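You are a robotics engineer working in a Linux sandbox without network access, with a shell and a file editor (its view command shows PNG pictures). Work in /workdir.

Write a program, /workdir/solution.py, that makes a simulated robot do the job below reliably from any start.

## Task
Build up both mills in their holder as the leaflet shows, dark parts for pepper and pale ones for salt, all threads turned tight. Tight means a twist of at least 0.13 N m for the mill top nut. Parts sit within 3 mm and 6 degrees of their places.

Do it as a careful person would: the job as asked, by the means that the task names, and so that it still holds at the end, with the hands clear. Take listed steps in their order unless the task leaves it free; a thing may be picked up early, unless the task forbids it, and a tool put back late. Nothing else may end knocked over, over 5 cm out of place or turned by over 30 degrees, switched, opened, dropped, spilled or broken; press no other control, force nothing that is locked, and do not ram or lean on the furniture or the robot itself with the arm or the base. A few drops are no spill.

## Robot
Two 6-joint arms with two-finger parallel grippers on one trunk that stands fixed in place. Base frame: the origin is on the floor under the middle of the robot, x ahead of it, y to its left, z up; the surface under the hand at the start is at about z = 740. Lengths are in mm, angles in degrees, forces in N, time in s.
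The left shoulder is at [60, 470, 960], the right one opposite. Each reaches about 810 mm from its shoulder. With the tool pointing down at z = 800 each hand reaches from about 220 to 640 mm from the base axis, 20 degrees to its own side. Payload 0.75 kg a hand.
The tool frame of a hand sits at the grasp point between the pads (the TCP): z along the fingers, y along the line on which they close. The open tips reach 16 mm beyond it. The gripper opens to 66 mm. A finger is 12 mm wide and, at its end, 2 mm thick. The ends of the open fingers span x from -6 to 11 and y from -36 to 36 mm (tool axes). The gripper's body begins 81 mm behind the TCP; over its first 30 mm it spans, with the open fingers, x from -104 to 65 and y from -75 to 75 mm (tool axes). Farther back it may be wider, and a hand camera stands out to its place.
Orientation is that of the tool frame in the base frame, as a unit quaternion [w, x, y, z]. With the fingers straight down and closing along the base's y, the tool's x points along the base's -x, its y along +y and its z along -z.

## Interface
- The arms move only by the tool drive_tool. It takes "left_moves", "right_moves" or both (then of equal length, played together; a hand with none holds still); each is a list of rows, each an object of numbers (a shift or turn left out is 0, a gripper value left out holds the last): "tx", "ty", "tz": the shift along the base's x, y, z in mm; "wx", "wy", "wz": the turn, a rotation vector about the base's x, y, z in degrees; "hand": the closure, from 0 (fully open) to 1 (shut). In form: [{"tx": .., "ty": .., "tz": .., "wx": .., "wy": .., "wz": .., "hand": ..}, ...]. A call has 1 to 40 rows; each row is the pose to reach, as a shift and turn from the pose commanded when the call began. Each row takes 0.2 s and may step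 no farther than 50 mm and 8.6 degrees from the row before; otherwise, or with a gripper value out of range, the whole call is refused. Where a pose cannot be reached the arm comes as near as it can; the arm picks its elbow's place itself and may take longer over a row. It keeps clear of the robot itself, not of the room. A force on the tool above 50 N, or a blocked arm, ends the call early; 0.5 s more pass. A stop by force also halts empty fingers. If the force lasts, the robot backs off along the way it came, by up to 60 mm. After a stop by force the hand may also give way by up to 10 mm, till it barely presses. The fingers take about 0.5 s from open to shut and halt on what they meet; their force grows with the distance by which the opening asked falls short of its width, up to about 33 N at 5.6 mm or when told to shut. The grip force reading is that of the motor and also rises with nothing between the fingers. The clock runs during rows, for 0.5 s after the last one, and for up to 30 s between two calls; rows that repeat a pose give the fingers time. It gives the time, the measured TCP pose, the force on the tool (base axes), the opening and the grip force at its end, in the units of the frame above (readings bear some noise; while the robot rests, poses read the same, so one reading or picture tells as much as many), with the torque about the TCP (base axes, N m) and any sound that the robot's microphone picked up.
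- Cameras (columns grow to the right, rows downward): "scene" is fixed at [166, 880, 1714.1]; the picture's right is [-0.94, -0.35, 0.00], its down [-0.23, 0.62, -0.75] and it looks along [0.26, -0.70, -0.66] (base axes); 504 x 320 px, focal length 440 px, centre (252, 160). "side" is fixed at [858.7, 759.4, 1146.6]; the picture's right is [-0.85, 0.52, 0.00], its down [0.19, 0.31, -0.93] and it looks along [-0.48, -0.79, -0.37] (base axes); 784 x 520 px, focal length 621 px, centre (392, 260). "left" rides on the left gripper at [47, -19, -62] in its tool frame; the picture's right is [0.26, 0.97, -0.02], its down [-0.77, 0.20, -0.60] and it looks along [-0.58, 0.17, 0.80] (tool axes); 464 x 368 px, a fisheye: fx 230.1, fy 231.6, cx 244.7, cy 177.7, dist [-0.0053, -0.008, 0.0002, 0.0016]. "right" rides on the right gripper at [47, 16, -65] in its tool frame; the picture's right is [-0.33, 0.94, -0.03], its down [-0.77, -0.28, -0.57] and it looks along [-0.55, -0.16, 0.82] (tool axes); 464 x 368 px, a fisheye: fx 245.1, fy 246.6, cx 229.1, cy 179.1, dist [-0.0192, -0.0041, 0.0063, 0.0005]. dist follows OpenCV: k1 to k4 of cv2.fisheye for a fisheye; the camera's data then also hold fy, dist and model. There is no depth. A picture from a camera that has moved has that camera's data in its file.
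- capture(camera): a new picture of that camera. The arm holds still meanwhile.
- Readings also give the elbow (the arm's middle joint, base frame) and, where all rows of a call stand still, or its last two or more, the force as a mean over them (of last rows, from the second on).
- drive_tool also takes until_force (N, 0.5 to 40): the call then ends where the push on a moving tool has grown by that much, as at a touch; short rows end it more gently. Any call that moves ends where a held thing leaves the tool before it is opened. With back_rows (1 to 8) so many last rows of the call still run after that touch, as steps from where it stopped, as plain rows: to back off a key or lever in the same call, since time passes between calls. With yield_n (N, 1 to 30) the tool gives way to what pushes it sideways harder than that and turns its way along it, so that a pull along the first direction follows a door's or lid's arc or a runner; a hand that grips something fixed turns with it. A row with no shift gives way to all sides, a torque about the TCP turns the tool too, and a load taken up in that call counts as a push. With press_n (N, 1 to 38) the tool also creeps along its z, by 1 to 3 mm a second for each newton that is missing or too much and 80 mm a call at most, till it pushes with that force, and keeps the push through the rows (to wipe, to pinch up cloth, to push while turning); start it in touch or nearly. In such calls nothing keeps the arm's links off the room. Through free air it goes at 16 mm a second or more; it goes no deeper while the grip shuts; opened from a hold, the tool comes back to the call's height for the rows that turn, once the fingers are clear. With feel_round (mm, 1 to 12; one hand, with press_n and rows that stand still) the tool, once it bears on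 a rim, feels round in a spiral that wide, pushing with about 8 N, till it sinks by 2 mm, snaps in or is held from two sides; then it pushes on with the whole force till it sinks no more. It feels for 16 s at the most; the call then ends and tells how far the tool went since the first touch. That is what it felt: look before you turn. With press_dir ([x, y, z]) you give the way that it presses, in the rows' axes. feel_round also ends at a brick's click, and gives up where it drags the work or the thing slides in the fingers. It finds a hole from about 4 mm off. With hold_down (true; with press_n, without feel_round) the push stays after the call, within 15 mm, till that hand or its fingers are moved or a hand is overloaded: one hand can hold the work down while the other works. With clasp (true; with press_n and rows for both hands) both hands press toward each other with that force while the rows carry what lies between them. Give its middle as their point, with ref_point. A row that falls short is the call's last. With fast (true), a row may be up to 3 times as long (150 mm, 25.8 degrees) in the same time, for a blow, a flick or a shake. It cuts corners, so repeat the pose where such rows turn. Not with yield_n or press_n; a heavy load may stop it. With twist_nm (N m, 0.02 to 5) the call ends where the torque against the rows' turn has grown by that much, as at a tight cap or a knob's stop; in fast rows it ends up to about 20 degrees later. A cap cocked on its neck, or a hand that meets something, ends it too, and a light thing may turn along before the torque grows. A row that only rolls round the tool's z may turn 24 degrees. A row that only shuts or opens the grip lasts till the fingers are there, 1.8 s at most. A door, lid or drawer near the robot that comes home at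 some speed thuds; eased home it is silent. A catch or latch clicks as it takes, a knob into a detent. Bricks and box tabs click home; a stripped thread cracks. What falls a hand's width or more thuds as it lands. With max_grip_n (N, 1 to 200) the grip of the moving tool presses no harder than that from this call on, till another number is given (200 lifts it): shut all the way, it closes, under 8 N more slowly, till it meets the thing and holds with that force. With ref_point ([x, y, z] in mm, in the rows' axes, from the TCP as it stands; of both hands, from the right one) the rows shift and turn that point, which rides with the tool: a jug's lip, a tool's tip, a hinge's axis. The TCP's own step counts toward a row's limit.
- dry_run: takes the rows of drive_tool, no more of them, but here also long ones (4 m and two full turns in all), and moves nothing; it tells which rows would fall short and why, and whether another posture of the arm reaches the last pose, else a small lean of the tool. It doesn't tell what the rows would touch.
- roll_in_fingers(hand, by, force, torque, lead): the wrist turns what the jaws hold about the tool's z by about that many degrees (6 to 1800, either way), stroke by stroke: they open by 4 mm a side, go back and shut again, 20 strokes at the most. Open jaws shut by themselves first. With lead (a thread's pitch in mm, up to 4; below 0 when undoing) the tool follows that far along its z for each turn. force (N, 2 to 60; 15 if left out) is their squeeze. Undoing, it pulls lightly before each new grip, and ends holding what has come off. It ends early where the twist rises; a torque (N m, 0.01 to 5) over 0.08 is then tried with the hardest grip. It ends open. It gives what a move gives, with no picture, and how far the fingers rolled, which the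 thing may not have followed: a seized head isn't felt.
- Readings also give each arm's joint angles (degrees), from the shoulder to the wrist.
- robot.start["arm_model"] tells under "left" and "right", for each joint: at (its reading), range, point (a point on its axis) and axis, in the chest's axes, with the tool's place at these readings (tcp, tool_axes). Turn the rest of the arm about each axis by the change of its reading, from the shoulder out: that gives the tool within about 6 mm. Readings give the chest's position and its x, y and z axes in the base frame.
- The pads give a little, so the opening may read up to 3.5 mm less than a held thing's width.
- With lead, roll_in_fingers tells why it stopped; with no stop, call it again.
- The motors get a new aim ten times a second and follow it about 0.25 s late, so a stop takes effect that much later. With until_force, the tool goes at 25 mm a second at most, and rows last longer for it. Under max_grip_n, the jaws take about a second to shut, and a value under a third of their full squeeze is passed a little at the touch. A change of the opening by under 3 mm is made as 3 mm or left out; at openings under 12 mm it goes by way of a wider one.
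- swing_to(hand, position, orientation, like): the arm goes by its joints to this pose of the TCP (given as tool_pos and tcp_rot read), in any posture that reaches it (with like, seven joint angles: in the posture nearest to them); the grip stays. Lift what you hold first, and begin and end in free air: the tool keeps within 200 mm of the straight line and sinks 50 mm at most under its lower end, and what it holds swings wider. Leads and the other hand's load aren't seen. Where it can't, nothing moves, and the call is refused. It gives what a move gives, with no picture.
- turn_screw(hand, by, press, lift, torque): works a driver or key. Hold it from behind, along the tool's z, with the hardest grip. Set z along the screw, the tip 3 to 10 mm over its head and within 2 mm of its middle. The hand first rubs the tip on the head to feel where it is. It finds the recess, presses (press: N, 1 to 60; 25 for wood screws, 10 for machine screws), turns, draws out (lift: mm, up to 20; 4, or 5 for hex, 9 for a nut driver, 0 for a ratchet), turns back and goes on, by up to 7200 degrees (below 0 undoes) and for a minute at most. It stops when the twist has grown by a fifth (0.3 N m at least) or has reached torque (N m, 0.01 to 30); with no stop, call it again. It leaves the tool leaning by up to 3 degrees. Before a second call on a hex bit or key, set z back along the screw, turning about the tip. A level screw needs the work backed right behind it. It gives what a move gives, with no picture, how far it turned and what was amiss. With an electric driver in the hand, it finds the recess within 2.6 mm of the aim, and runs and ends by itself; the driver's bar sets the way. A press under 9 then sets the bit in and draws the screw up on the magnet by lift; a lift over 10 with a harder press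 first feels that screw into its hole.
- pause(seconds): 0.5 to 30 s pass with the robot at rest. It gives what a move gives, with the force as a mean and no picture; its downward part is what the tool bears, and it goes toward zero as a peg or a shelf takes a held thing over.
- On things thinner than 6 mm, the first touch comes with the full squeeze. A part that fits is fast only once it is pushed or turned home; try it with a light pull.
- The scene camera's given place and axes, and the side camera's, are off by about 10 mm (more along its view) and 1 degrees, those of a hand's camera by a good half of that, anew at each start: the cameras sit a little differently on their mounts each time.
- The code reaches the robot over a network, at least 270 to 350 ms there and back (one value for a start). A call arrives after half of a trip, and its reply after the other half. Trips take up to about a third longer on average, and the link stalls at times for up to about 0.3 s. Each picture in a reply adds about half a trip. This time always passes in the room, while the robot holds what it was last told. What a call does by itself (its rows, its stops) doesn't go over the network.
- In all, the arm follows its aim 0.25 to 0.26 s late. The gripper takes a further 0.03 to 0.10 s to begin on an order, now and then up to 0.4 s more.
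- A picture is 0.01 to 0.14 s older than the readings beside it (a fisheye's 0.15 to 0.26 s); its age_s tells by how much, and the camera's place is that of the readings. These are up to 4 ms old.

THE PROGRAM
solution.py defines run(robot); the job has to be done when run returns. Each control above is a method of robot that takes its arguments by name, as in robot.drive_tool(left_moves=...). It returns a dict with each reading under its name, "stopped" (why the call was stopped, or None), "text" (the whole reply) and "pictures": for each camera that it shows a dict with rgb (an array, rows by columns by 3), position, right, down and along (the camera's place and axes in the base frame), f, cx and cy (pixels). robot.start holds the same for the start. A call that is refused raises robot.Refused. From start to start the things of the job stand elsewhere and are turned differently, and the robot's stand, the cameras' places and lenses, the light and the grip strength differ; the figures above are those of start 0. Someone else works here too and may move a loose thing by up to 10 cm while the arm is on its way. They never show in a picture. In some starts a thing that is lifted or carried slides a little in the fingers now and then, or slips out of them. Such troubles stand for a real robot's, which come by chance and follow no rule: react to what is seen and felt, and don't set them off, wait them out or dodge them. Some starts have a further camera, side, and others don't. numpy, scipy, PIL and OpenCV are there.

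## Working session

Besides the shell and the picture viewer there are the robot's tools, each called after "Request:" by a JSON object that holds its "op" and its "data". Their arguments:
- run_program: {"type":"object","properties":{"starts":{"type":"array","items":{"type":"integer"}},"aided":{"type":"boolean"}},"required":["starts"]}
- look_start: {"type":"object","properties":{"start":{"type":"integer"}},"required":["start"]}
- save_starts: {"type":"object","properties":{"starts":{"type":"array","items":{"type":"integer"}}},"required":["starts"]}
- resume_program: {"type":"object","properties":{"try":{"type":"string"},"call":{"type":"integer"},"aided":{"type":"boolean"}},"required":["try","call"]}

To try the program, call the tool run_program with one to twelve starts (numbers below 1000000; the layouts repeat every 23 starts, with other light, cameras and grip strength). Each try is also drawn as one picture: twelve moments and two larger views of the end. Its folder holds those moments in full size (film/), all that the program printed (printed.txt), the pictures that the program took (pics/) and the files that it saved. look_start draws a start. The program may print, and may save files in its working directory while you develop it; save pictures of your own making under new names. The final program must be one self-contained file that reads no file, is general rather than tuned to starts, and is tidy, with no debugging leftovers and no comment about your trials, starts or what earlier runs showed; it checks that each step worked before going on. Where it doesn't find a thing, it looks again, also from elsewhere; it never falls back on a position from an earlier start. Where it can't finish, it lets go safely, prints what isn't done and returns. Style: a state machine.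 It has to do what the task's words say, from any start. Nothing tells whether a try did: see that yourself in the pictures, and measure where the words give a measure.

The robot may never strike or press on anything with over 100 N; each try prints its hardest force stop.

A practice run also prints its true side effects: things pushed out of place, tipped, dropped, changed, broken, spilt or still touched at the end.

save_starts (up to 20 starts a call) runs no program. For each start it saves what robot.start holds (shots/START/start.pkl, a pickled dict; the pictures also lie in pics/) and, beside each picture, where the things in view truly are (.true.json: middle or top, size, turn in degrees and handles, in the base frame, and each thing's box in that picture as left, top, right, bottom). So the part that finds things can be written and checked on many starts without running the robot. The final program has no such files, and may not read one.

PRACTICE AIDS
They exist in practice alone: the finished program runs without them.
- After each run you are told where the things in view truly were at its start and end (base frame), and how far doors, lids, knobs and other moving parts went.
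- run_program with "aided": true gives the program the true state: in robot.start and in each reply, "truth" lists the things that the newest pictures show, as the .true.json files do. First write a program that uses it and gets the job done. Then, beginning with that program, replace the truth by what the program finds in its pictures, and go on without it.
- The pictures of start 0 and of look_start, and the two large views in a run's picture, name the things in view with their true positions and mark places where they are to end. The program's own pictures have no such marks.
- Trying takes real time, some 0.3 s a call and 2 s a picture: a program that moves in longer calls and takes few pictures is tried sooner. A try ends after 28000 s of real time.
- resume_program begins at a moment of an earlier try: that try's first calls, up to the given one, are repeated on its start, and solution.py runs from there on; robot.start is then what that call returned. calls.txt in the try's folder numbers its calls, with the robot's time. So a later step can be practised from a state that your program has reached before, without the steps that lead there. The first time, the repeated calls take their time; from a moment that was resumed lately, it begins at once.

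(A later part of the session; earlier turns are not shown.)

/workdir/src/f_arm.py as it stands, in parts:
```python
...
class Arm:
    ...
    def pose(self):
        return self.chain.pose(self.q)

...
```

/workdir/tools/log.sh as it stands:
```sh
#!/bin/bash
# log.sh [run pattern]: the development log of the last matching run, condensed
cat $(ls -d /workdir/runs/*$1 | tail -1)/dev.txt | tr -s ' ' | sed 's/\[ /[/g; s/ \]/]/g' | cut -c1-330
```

View /workdir/view/a.png

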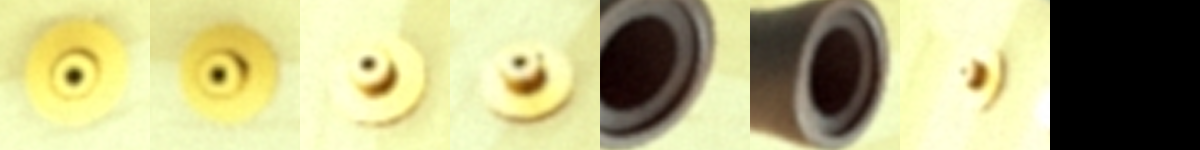

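Request:
{"op": "run_program", "data": {"starts": [23,7,8,10,13,17,9], "aided": true}}

```text
start 23: the program ran to its end; ended at 1514 s after 861 calls; force stops 0; side effects: mills knob salt is still touched; picture: runs/032_start23/film.png
truly, at the start (base frame, mm): mill holder middle [540.0, -108.0, 754.0], turned 165.0 degrees; pepper grinder shaft middle [628.0, 99.0, 821.0], turned -120.0 degrees; pepper grinder ring middle [652.0, 339.0, 747.0], turned 70.0 degrees; mill spring middle [560.0, 320.0, 753.0], turned -175.0 degrees; pepper mill body middle [623.0, 160.0, 796.0], turned 171.0 degrees; shaft guide middle [497.0, 309.0, 748.0], turned -5.0 degrees; pepper mill head middle [532.0, -421.0, 764.0], turned 67.0 degrees; salt grinder shaft middle [608.0, -264.0, 821.0], turned -167.0 degrees; salt grinder ring middle [412.0, -219.0, 747.0], turned -142.0 degrees; mill spring middle [661.0, -253.0, 753.0], turned 31.0 degrees; salt mill body middle [521.0, -325.0, 796.0], turned 31.0 degrees; shaft guide middle [620.0, -449.0, 752.0], turned 134.0 degrees; salt mill head middle [531.0, 159.0, 764.0], turned 104.0 degrees; mill top nut middle [443.0, 285.0, 749.0], turned 145.0 degrees; mill top nut middle [480.0, -268.0, 756.0], turned -58.0 degrees; parts board middle [539.0, -334.0, 750.0], turned -86.0 degrees
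truly, at the end (base frame, mm): mill holder middle [308.0, -43.0, 754.0], turned 133.0 degrees; pepper grinder shaft middle [340.0, -83.0, 828.0], turned 74.0 degrees; pepper grinder ring middle [340.0, -83.0, 768.0], turned -22.0 degrees; mill spring middle [339.0, -83.0, 787.0], turned 156.0 degrees; pepper mill body middle [340.0, -84.0, 809.0], turned 101.0 degrees; shaft guide middle [269.0, -9.0, 861.0], turned -92.0 degrees; pepper mill head middle [340.0, -84.0, 875.0], turned 29.0 degrees; salt grinder shaft middle [269.0, -9.0, 828.0], turned -41.0 degrees; salt grinder ring middle [269.0, -9.0, 768.0], turned -131.0 degrees; mill spring middle [269.0, -9.0, 787.0], turned 95.0 degrees; salt mill body middle [269.0, -9.0, 809.0], turned 14.0 degrees; shaft guide middle [340.0, -84.0, 861.0], turned -180.0 degrees; salt mill head middle [268.0, -9.0, 875.0], turned 38.0 degrees; mill top nut middle [269.0, -9.0, 901.0], turned 144.0 degrees; mill top nut middle [268.0, -40.0, 918.0], turned -146.0 degrees; parts board middle [564.0, 173.0, 750.0], turned -97.0 degrees
regrip: the nut isn't in the fingers
regrip: the nut isn't in the fingers
aim: the shaft isn't where it was
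aim: the shaft isn't where it was
dev stop lift 12

start 7: the program ran to its end; ended at 1817 s after 1079 calls; force stops 0; side effects: none; picture: runs/032_start7/film.png
truly, at the start (base frame, mm): mill holder middle [540.0, -50.0, 753.0], turned -3.0 degrees; pepper grinder shaft middle [583.0, 180.0, 822.0], turned -69.0 degrees; pepper grinder ring middle [499.0, -230.0, 754.0], turned 48.0 degrees; mill spring middle [621.0, 201.0, 760.0], turned -31.0 degrees; pepper mill body middle [427.0, 363.0, 789.0], turned 24.0 degrees; shaft guide middle [528.0, 380.0, 747.0], turned -18.0 degrees; pepper mill head middle [412.0, 251.0, 764.0], turned -103.0 degrees; salt grinder shaft middle [620.0, -187.0, 822.0], turned -60.0 degrees; salt grinder ring middle [570.0, -223.0, 754.0], turned -23.0 degrees; mill spring middle [518.0, -384.0, 760.0], turned -117.0 degrees; salt mill body middle [396.0, -155.0, 763.0], turned 49.0 degrees; shaft guide middle [478.0, 227.0, 755.0], turned -149.0 degrees; salt mill head middle [462.0, -400.0, 756.0], turned 13.0 degrees; mill top nut middle [557.0, 303.0, 756.0], turned -127.0 degrees; mill top nut middle [695.0, -407.0, 748.0], turned 91.0 degrees; parts board middle [567.0, -271.0, 750.0], turned -74.0 degrees
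truly, at the end (base frame, mm): mill holder middle [323.0, -25.0, 753.0], turned -10.0 degrees; pepper grinder shaft middle [273.0, -12.0, 828.0], turned -134.0 degrees; pepper grinder ring middle [273.0, -12.0, 768.0], turned 69.0 degrees; mill spring middle [451.0, 52.0, 770.0], turned -26.0 degrees; pepper mill body middle [273.0, -12.0, 810.0], turned -62.0 degrees; shaft guide middle [274.0, -11.0, 862.0], turned -92.0 degrees; pepper mill head middle [274.0, -11.0, 876.0], turned -85.0 degrees; salt grinder shaft middle [441.0, 39.0, 775.0], turned -95.0 degrees; salt grinder ring middle [404.0, -8.0, 790.0], turned 154.0 degrees; mill spring middle [273.0, -12.0, 787.0], turned 103.0 degrees; salt mill body middle [428.0, 23.0, 778.0], turned -145.0 degrees; shaft guide middle [464.0, 68.0, 765.0], turned -35.0 degrees; salt mill head middle [472.0, 79.0, 763.0], turned 139.0 degrees; mill top nut middle [274.0, -11.0, 903.0], turned -96.0 degrees; mill top nut middle [489.0, 99.0, 756.0], turned 144.0 degrees; parts board middle [528.0, 226.0, 750.0], turned -80.0 degrees
tow: the holder isn't where it should be
aim: the shaft isn't where it was
screw: stopped in row 11 (left hand): the held thing left the tool; the commanded pose is now the measured one
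pepper nut: tight at 0.29 N m
regrip: the nut isn't in the fingers
check: the nut isn't on its mill
the salt mill has come apart
choose: a shaft isn't to be seen
choose: a shaft isn't to be seen
dev stop start 7

start 8: the program ran to its end; ended at 2100 s after 1227 calls; force stops 0; side effects: none; picture: runs/032_start8/film.png
truly, at the start (base frame, mm): mill holder middle [552.0, -46.0, 759.0], turned 120.0 degrees; pepper grinder shaft middle [634.0, 120.0, 829.0], turned -11.0 degrees; pepper grinder ring middle [449.0, 371.0, 753.0], turned -144.0 degrees; mill spring middle [631.0, 210.0, 766.0], turned -50.0 degrees; pepper mill body middle [583.0, 247.0, 803.0], turned -10.0 degrees; shaft guide middle [491.0, 146.0, 761.0], turned 36.0 degrees; pepper mill head middle [425.0, 129.0, 766.0], turned 74.0 degrees; salt grinder shaft middle [593.0, -248.0, 829.0], turned -81.0 degrees; salt grinder ring middle [384.0, -390.0, 758.0], turned 159.0 degrees; mill spring middle [513.0, -242.0, 766.0], turned -83.0 degrees; salt mill body middle [676.0, -301.0, 770.0], turned -104.0 degrees; shaft guide middle [382.0, -319.0, 759.0], turned 50.0 degrees; salt mill head middle [493.0, -303.0, 770.0], turned -58.0 degrees; mill top nut middle [535.0, 348.0, 754.0], turned 27.0 degrees; mill top nut middle [543.0, -433.0, 757.0], turned -17.0 degrees; parts board middle [506.0, -301.0, 755.0], turned -101.0 degrees
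truly, at the end (base frame, mm): mill holder middle [245.0, -1.0, 759.0], turned 47.0 degrees; pepper grinder shaft middle [204.0, -36.0, 836.0], turned 167.0 degrees; pepper grinder ring middle [204.0, -36.0, 774.0], turned 21.0 degrees; mill spring middle [278.0, 42.0, 794.0], turned 146.0 degrees; pepper mill body middle [204.0, -37.0, 817.0], turned -129.0 degrees; shaft guide middle [277.0, 42.0, 870.0], turned -99.0 degrees; pepper mill head middle [203.0, -36.0, 885.0], turned 30.0 degrees; salt grinder shaft middle [278.0, 41.0, 836.0], turned -79.0 degrees; salt grinder ring middle [277.0, 41.0, 774.0], turned -76.0 degrees; mill spring middle [203.0, -36.0, 794.0], turned -104.0 degrees; salt mill body middle [277.0, 41.0, 817.0], turned 49.0 degrees; shaft guide middle [204.0, -36.0, 870.0], turned -96.0 degrees; salt mill head middle [277.0, 42.0, 885.0], turned -136.0 degrees; mill top nut middle [278.0, 41.0, 912.0], turned 61.0 degrees; mill top nut middle [543.0, -433.0, 757.0], turned -17.0 degrees; parts board middle [506.0, -301.0, 755.0], turned -101.0 degrees
aim: stopped in row 5 (left hand): the held thing left the tool; the commanded pose is now the measured one
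salt nut: tight at 0.30 N m
check: the holder isn't where it should be
fetch: no way to slide the holder
fetch: no way to slide the holder
rearrange: the nut can't be gripped
dev stop start 13

start 10: the program ran to its end; ended at 916 s after 526 calls; force stops 0; side effects: mills body salt is still touched; picture: runs/032_start10/film.png
truly, at the start (base frame, mm): mill holder middle [557.0, -28.0, 755.0], turned -61.0 degrees; pepper grinder shaft middle [575.0, 144.0, 822.0], turned -56.0 degrees; pepper grinder ring middle [484.0, 376.0, 748.0], turned -7.0 degrees; mill spring middle [565.0, 174.0, 761.0], turned -95.0 degrees; pepper mill body middle [458.0, 238.0, 797.0], turned 156.0 degrees; shaft guide middle [535.0, 309.0, 756.0], turned -167.0 degrees; pepper mill head middle [414.0, 189.0, 765.0], turned 13.0 degrees; salt grinder shaft middle [633.0, -209.0, 822.0], turned 72.0 degrees; salt grinder ring middle [468.0, -185.0, 748.0], turned 12.0 degrees; mill spring middle [618.0, -300.0, 761.0], turned 136.0 degrees; salt mill body middle [672.0, -470.0, 764.0], turned -171.0 degrees; shaft guide middle [460.0, -263.0, 756.0], turned 107.0 degrees; salt mill head middle [531.0, -388.0, 765.0], turned 29.0 degrees; mill top nut middle [532.0, 116.0, 757.0], turned 113.0 degrees; mill top nut middle [556.0, -319.0, 757.0], turned 30.0 degrees; parts board middle [511.0, 217.0, 751.0], turned -97.0 degrees
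truly, at the end (base frame, mm): mill holder middle [324.0, 6.0, 755.0], turned -61.0 degrees; pepper grinder shaft middle [303.0, 53.0, 828.0], turned 179.0 degrees; pepper grinder ring middle [303.0, 52.0, 769.0], turned -39.0 degrees; mill spring middle [303.0, 53.0, 788.0], turned -142.0 degrees; pepper mill body middle [303.0, 52.0, 810.0], turned 110.0 degrees; shaft guide middle [535.0, 309.0, 756.0], turned -167.0 degrees; pepper mill head middle [414.0, 189.0, 765.0], turned 13.0 degrees; salt grinder shaft middle [354.0, -36.0, 828.0], turned -180.0 degrees; salt grinder ring middle [353.0, -36.0, 769.0], turned 41.0 degrees; mill spring middle [354.0, -37.0, 788.0], turned -171.0 degrees; salt mill body middle [452.0, -298.0, 825.0], turned 137.0 degrees; shaft guide middle [461.0, -263.0, 756.0], turned 107.0 degrees; salt mill head middle [531.0, -388.0, 765.0], turned 29.0 degrees; mill top nut middle [532.0, 116.0, 757.0], turned 113.0 degrees; mill top nut middle [556.0, -319.0, 757.0], turned 30.0 degrees; parts board middle [580.0, -291.0, 751.0], turned -74.0 degrees
aim: the shaft isn't where it was
put_aside: a pose was out of reach
put_aside: a pose was out of reach
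lift: a pose was out of reach
dev stop lift 7

start 13: the program ran to its end; ended at 1913 s after 1120 calls; force stops 0; side effects: none; picture: runs/032_start13/film.png
truly, at the start (base frame, mm): mill holder middle [518.0, -84.0, 756.0], turned -172.0 degrees; pepper grinder shaft middle [595.0, 124.0, 826.0], turned -160.0 degrees; pepper grinder ring middle [487.0, 332.0, 749.0], turned -172.0 degrees; mill spring middle [541.0, 143.0, 763.0], turned -32.0 degrees; pepper mill body middle [570.0, 262.0, 800.0], turned -156.0 degrees; shaft guide middle [482.0, 110.0, 757.0], turned 113.0 degrees; pepper mill head middle [407.0, 316.0, 759.0], turned 175.0 degrees; salt grinder shaft middle [684.0, -281.0, 826.0], turned 72.0 degrees; salt grinder ring middle [653.0, -207.0, 749.0], turned 170.0 degrees; mill spring middle [596.0, -294.0, 763.0], turned 59.0 degrees; salt mill body middle [749.0, -406.0, 782.0], turned 86.0 degrees; shaft guide middle [573.0, -231.0, 757.0], turned -116.0 degrees; salt mill head middle [564.0, -336.0, 766.0], turned 113.0 degrees; mill top nut middle [493.0, 235.0, 758.0], turned -43.0 degrees; mill top nut middle [469.0, -269.0, 750.0], turned -168.0 degrees; parts board middle [596.0, -334.0, 752.0], turned -101.0 degrees
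truly, at the end (base frame, mm): mill holder middle [312.0, -14.0, 756.0], turned 172.0 degrees; pepper grinder shaft middle [365.0, -27.0, 833.0], turned 112.0 degrees; pepper grinder ring middle [365.0, -27.0, 770.0], turned 179.0 degrees; mill spring middle [257.0, -11.0, 791.0], turned -133.0 degrees; pepper mill body middle [365.0, -27.0, 814.0], turned -151.0 degrees; shaft guide middle [259.0, -11.0, 868.0], turned 41.0 degrees; pepper mill head middle [365.0, -27.0, 883.0], turned -151.0 degrees; salt grinder shaft middle [258.0, -11.0, 833.0], turned 176.0 degrees; salt grinder ring middle [257.0, -12.0, 770.0], turned 102.0 degrees; mill spring middle [365.0, -27.0, 791.0], turned 94.0 degrees; salt mill body middle [258.0, -11.0, 814.0], turned -54.0 degrees; shaft guide middle [365.0, -27.0, 868.0], turned -109.0 degrees; salt mill head middle [258.0, -11.0, 883.0], turned -164.0 degrees; mill top nut middle [258.0, -11.0, 912.0], turned 26.0 degrees; mill top nut middle [365.0, -27.0, 910.0], turned 19.0 degrees; parts board middle [590.0, -329.0, 752.0], turned -100.0 degrees
aim: the shaft isn't where it was
put_aside: no clear way for the hand
put_aside: no clear way for the hand
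pepper nut: tight at 0.31 N m
regrip: the nut isn't in the fingers
regrip: the nut isn't in the fingers
rearrange: the nut can't be gripped
rearrange: the nut can't be gripped
dev stop start 13

start 17: the program ran to its end; ended at 2029 s after 1146 calls; force stops 1, the hardest at 50 N; side effects: none; picture: runs/032_start17/film.png
truly, at the start (base frame, mm): mill holder middle [595.0, -204.0, 760.0], turned -20.0 degrees; pepper grinder shaft middle [620.0, -345.0, 832.0], turned -131.0 degrees; pepper grinder ring middle [662.0, 93.0, 761.0], turned -143.0 degrees; mill spring middle [586.0, 41.0, 767.0], turned -119.0 degrees; pepper mill body middle [580.0, 263.0, 797.0], turned 86.0 degrees; shaft guide middle [507.0, 60.0, 762.0], turned 99.0 degrees; pepper mill head middle [575.0, 160.0, 771.0], turned 74.0 degrees; salt grinder shaft middle [642.0, -5.0, 832.0], turned -146.0 degrees; salt grinder ring middle [443.0, -273.0, 759.0], turned -124.0 degrees; mill spring middle [536.0, -304.0, 767.0], turned -62.0 degrees; salt mill body middle [494.0, -450.0, 805.0], turned -169.0 degrees; shaft guide middle [530.0, -399.0, 762.0], turned 84.0 degrees; salt mill head middle [470.0, -351.0, 771.0], turned 118.0 degrees; mill top nut middle [467.0, 192.0, 755.0], turned 91.0 degrees; mill top nut middle [578.0, -517.0, 762.0], turned -93.0 degrees; parts board middle [532.0, -400.0, 756.0], turned -100.0 degrees
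truly, at the end (base frame, mm): mill holder middle [561.0, -165.0, 760.0], turned -24.0 degrees; pepper grinder shaft middle [513.0, -138.0, 839.0], turned 37.0 degrees; pepper grinder ring middle [513.0, -139.0, 775.0], turned 90.0 degrees; mill spring middle [611.0, -181.0, 796.0], turned -156.0 degrees; pepper mill body middle [512.0, -138.0, 819.0], turned 59.0 degrees; shaft guide middle [513.0, -138.0, 873.0], turned 117.0 degrees; pepper mill head middle [513.0, -137.0, 889.0], turned 121.0 degrees; salt grinder shaft middle [612.0, -181.0, 839.0], turned -86.0 degrees; salt grinder ring middle [612.0, -181.0, 775.0], turned -158.0 degrees; mill spring middle [513.0, -139.0, 796.0], turned 17.0 degrees; salt mill body middle [612.0, -182.0, 819.0], turned -159.0 degrees; shaft guide middle [611.0, -181.0, 873.0], turned 110.0 degrees; salt mill head middle [611.0, -181.0, 889.0], turned -177.0 degrees; mill top nut middle [513.0, -138.0, 916.0], turned 71.0 degrees; mill top nut middle [612.0, -181.0, 916.0], turned -53.0 degrees; parts board middle [532.0, -400.0, 756.0], turned -100.0 degrees
tow: stopped in row 14 (right hand): the arm was blocked (hand on something outside); the commanded pose is now the measured one
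tow: stopped in row 1 (right hand): the force on the tool passed its limit at 50 N (the readings are from after the stop); the commanded pose is now the measured one
salt nut: tight at 0.29 N m
pepper nut: tight at 0.34 N m
pepper mill: built up and tight
salt mill: built up and tight
not done: the holder is still 52 mm from its old place

start 9: the program ran to its end; ended at 877 s after 524 calls; force stops 0; side effects: mills spring salt is still touched; picture: runs/032_start9/film.png
truly, at the start (base frame, mm): mill holder middle [534.0, -18.0, 764.0], turned 158.0 degrees; pepper grinder shaft middle [595.0, 180.0, 833.0], turned -36.0 degrees; pepper grinder ring middle [483.0, 381.0, 757.0], turned -1.0 degrees; mill spring middle [421.0, 185.0, 771.0], turned -104.0 degrees; pepper mill body middle [372.0, 363.0, 800.0], turned 110.0 degrees; shaft guide middle [453.0, 307.0, 765.0], turned 51.0 degrees; pepper mill head middle [471.0, 222.0, 774.0], turned 124.0 degrees; salt grinder shaft middle [622.0, -232.0, 833.0], turned 57.0 degrees; salt grinder ring middle [668.0, -380.0, 757.0], turned -178.0 degrees; mill spring middle [625.0, -303.0, 771.0], turned 38.0 degrees; salt mill body middle [557.0, -384.0, 807.0], turned -122.0 degrees; shaft guide middle [459.0, -222.0, 765.0], turned 126.0 degrees; salt mill head middle [531.0, -300.0, 774.0], turned -175.0 degrees; mill top nut middle [427.0, 110.0, 766.0], turned -18.0 degrees; mill top nut middle [414.0, -250.0, 759.0], turned 74.0 degrees; parts board middle [507.0, 228.0, 760.0], turned -77.0 degrees
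truly, at the end (base frame, mm): mill holder middle [333.0, -11.0, 764.0], turned 156.0 degrees; pepper grinder shaft middle [379.0, -37.0, 839.0], turned -84.0 degrees; pepper grinder ring middle [379.0, -37.0, 778.0], turned 160.0 degrees; mill spring middle [380.0, -37.0, 798.0], turned 111.0 degrees; pepper mill body middle [372.0, 363.0, 800.0], turned 110.0 degrees; shaft guide middle [453.0, 307.0, 765.0], turned 51.0 degrees; pepper mill head middle [471.0, 223.0, 774.0], turned 124.0 degrees; salt grinder shaft middle [345.0, -8.0, 782.0], turned 78.0 degrees; salt grinder ring middle [296.0, 3.0, 787.0], turned -159.0 degrees; mill spring middle [299.0, -8.0, 938.0], turned 5.0 degrees; salt mill body middle [560.0, -384.0, 807.0], turned -122.0 degrees; shaft guide middle [461.0, -223.0, 765.0], turned 127.0 degrees; salt mill head middle [533.0, -300.0, 774.0], turned -175.0 degrees; mill top nut middle [428.0, 110.0, 766.0], turned -18.0 degrees; mill top nut middle [414.0, -250.0, 759.0], turned 74.0 degrees; parts board middle [507.0, 228.0, 760.0], turned -77.0 degrees
pick: the spring isn't in the fingers
aim: the shaft isn't where it was
put_aside: the spring can't be put down as it is held
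put_aside: the spring can't be put down as it is held
dev stop lift 5
```

```bash
cd /workdir/tools; sed -n '3p;10p;14p;20p;100p' /tmp/mem.txt; cat > lg <<'E'
#!/bin/bash
# lg RUN FROM TO [grep -v pattern]: the log between two call numbers, condensed
/workdir/tools/log.sh $1 | awk -v a=$2 -v b=$3 '/^[0-9]/{n=$1} n>=a&&n<=b' | awk '/measure_held|fit [0-9]+ (pick|check)/{k=$2 $3; if(k==last) next; last=k} {print}' | sed -E 's/^([0-9]+) [0-9]+s /\1 /; s/true-fit/tf/; s/moved/mv/; s/measure_//; s/ fit //; s/; the commanded pose.*//; s/drive_tool //' | grep -vE "${4:-^$}" | cut -c1-230
E
chmod +x lg; n=$(grep ' aim 12' ../runs/032_start23/dev.txt | head -1 | cut -d' ' -f1); ./lg 032_start23 $n 760 | head -70
```

```text
21:11:50 328 0.91 24336 13844 3924 3516 3060 2696 2532 1140 0
21:13:00 900 0.37 139860 139696 134012 133860 111680 109844 102984 24336 21332
21:13:41 1120 0.25 169972 169812 164112 163964 141784 139936 139792 24336 21456
21:14:41 2178 5.22 332032 331756 322316 304052 290124 280580 271160 24336 20172
21:28:04 1617 0.54 367184 359920 223272 221384 196520 195972 24336 21148 15432
651 aim 12 gap 21.8
656 held nut [0.1 0.6 13.4] mv [-0.1 0.6 0.2] tilt 0.3 m 0.46 tf [-2.8 -2.4 0.3] tilt 0
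656 mill head [271.6 -15. 877.2] mv [-0.3 -2.5 -0.1] tilt 0.7 m 0.34 tf [-2.6 -1. -2.2] tilt 0
656 rod shaft [271.4 -14.5 829.1] mv [-0.6 0.2 -0.1] tilt 0.4 m 0.20 tf [-2.4 -1.5 -1.1] tilt 0 dyaw 1
656 thread 12
 adv 667 True (-2.3 2.0 7.3) (-1.4 0.8 5.6) (-1.2 0.3 5.6) (-0.9 0.4 4.1) (0.6 -0.6 1.5) (2.5 -1.3 0.2) (1.7 0.8 -2.1) (1.2 0.9 -3.5) (0.4 0.5 -5.2) (0.5 -0.4 -5.6)
 adv 670 True (-0.2 -0.2 -2.3) (-0.1 -0.4 -1.1) (-0.1 -0.5 -0.0)
672 nut_has_caught head [272.7 -16.1 877.2] mv [1.2 -1.1 -0.] tilt 0.7 m 0.21 tf [-2.7 -0.9 -2.2] tilt 0
674 nut_has_caught head [271.8 -16.3 877.2] mv [0.2 -1.3 -0.] tilt 0.7 m 0.19 tf [-2.8 -0.7 -2.2] tilt 0
 caught True
675 screw 12
676 regrip 12
 adv 680 True (-0.1 -0.4 -1.0) (-0.3 -0.1 -1.5)
681 screw 12
682 regrip 12
 adv 686 True (-0.6 1.1 -3.6) (-1.0 1.6 -1.9)
687 screw 12
688 regrip 12
 adv 692 True (0.3 -1.0 0.0) (-0.2 0.1 -2.3)
693 screw 12
694 regrip 12
 adv 698 True (-0.5 1.3 -2.4) (-0.2 -0.2 -1.8)
699 screw 12
700 regrip 12
 adv 704 True (0.3 -0.9 -2.0) (0.1 -0.3 -2.0)
705 screw 12
708 regrip 12
 adv 712 True (-0.7 1.9 -2.9) (-0.2 -0.7 -0.2)
713 screw 12
716 regrip 12
 adv 720 True (0.3 -0.6 -2.1) (-0.4 0.9 -2.8)
721 screw 12
724 regrip 12
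 adv 728 True (-0.1 1.0 -3.1) (0.3 0.2 -0.4)
 >> regrip: the nut isn't in the fingers
729 recover 12
731 check 12
736 mill head [272.1 -6. 876.7] mv [0.6 8.9 -0.5] tilt 0.7 m 0.23 tf [-3.1 -3. -1.7] tilt 0
736 check nut [273.1 -6.4 901.8] mv [0.7 -0.2 -0.5] tilt 0.8 m 0.26 tf [-3.1 -2.6 -0.8] tilt 0
738 regrip 12
 adv 744 True (-0.2 1.5 19.6) (-0.4 -0.1 8.9) (-0.6 0.1 -0.6) (-0.2 -0.2 -1.5)
 >> regrip: the nut isn't in the fingers
745 recover 12
747 start 12
751 survey 12
813 survey shaft [343.3 -83.3 825.] mv [1.3 0.4 -1.4] tilt 1.2 m 0.05 tf [-3.3 0.3 3.] tilt 0 dyaw 25
813 survey body [342.1 -84.2 805.1] mv [0.6 -0. -2.9] tilt 0.7 m 0.11 tf [-2.1 0.2 3.9] tilt 0
813 survey head [342. -85.3 874.6] mv [0. -1. 0.6] tilt 0.8 m 0.25 tf [-2. 1.3 0.4] tilt 0
813 survey shaft [272. -8.8 826.9] mv [0.2 -0.3 0.4] tilt 1.0 m 0.02 tf [-3. -0.2 1.1] tilt 0 dyaw -30
813 survey body [270.7 -8.8 808.1] mv [-0.3 -0.1 -0.1] tilt 0.5 m 0.09 tf [-1.7 -0.2 0.9] tilt 0
813 survey head [270.8 -7.6 878.6] mv [-0.6 1.3 4.1] tilt 2.7 m 0.16 tf [-2.8 -1.4 -3.6] tilt 0
```

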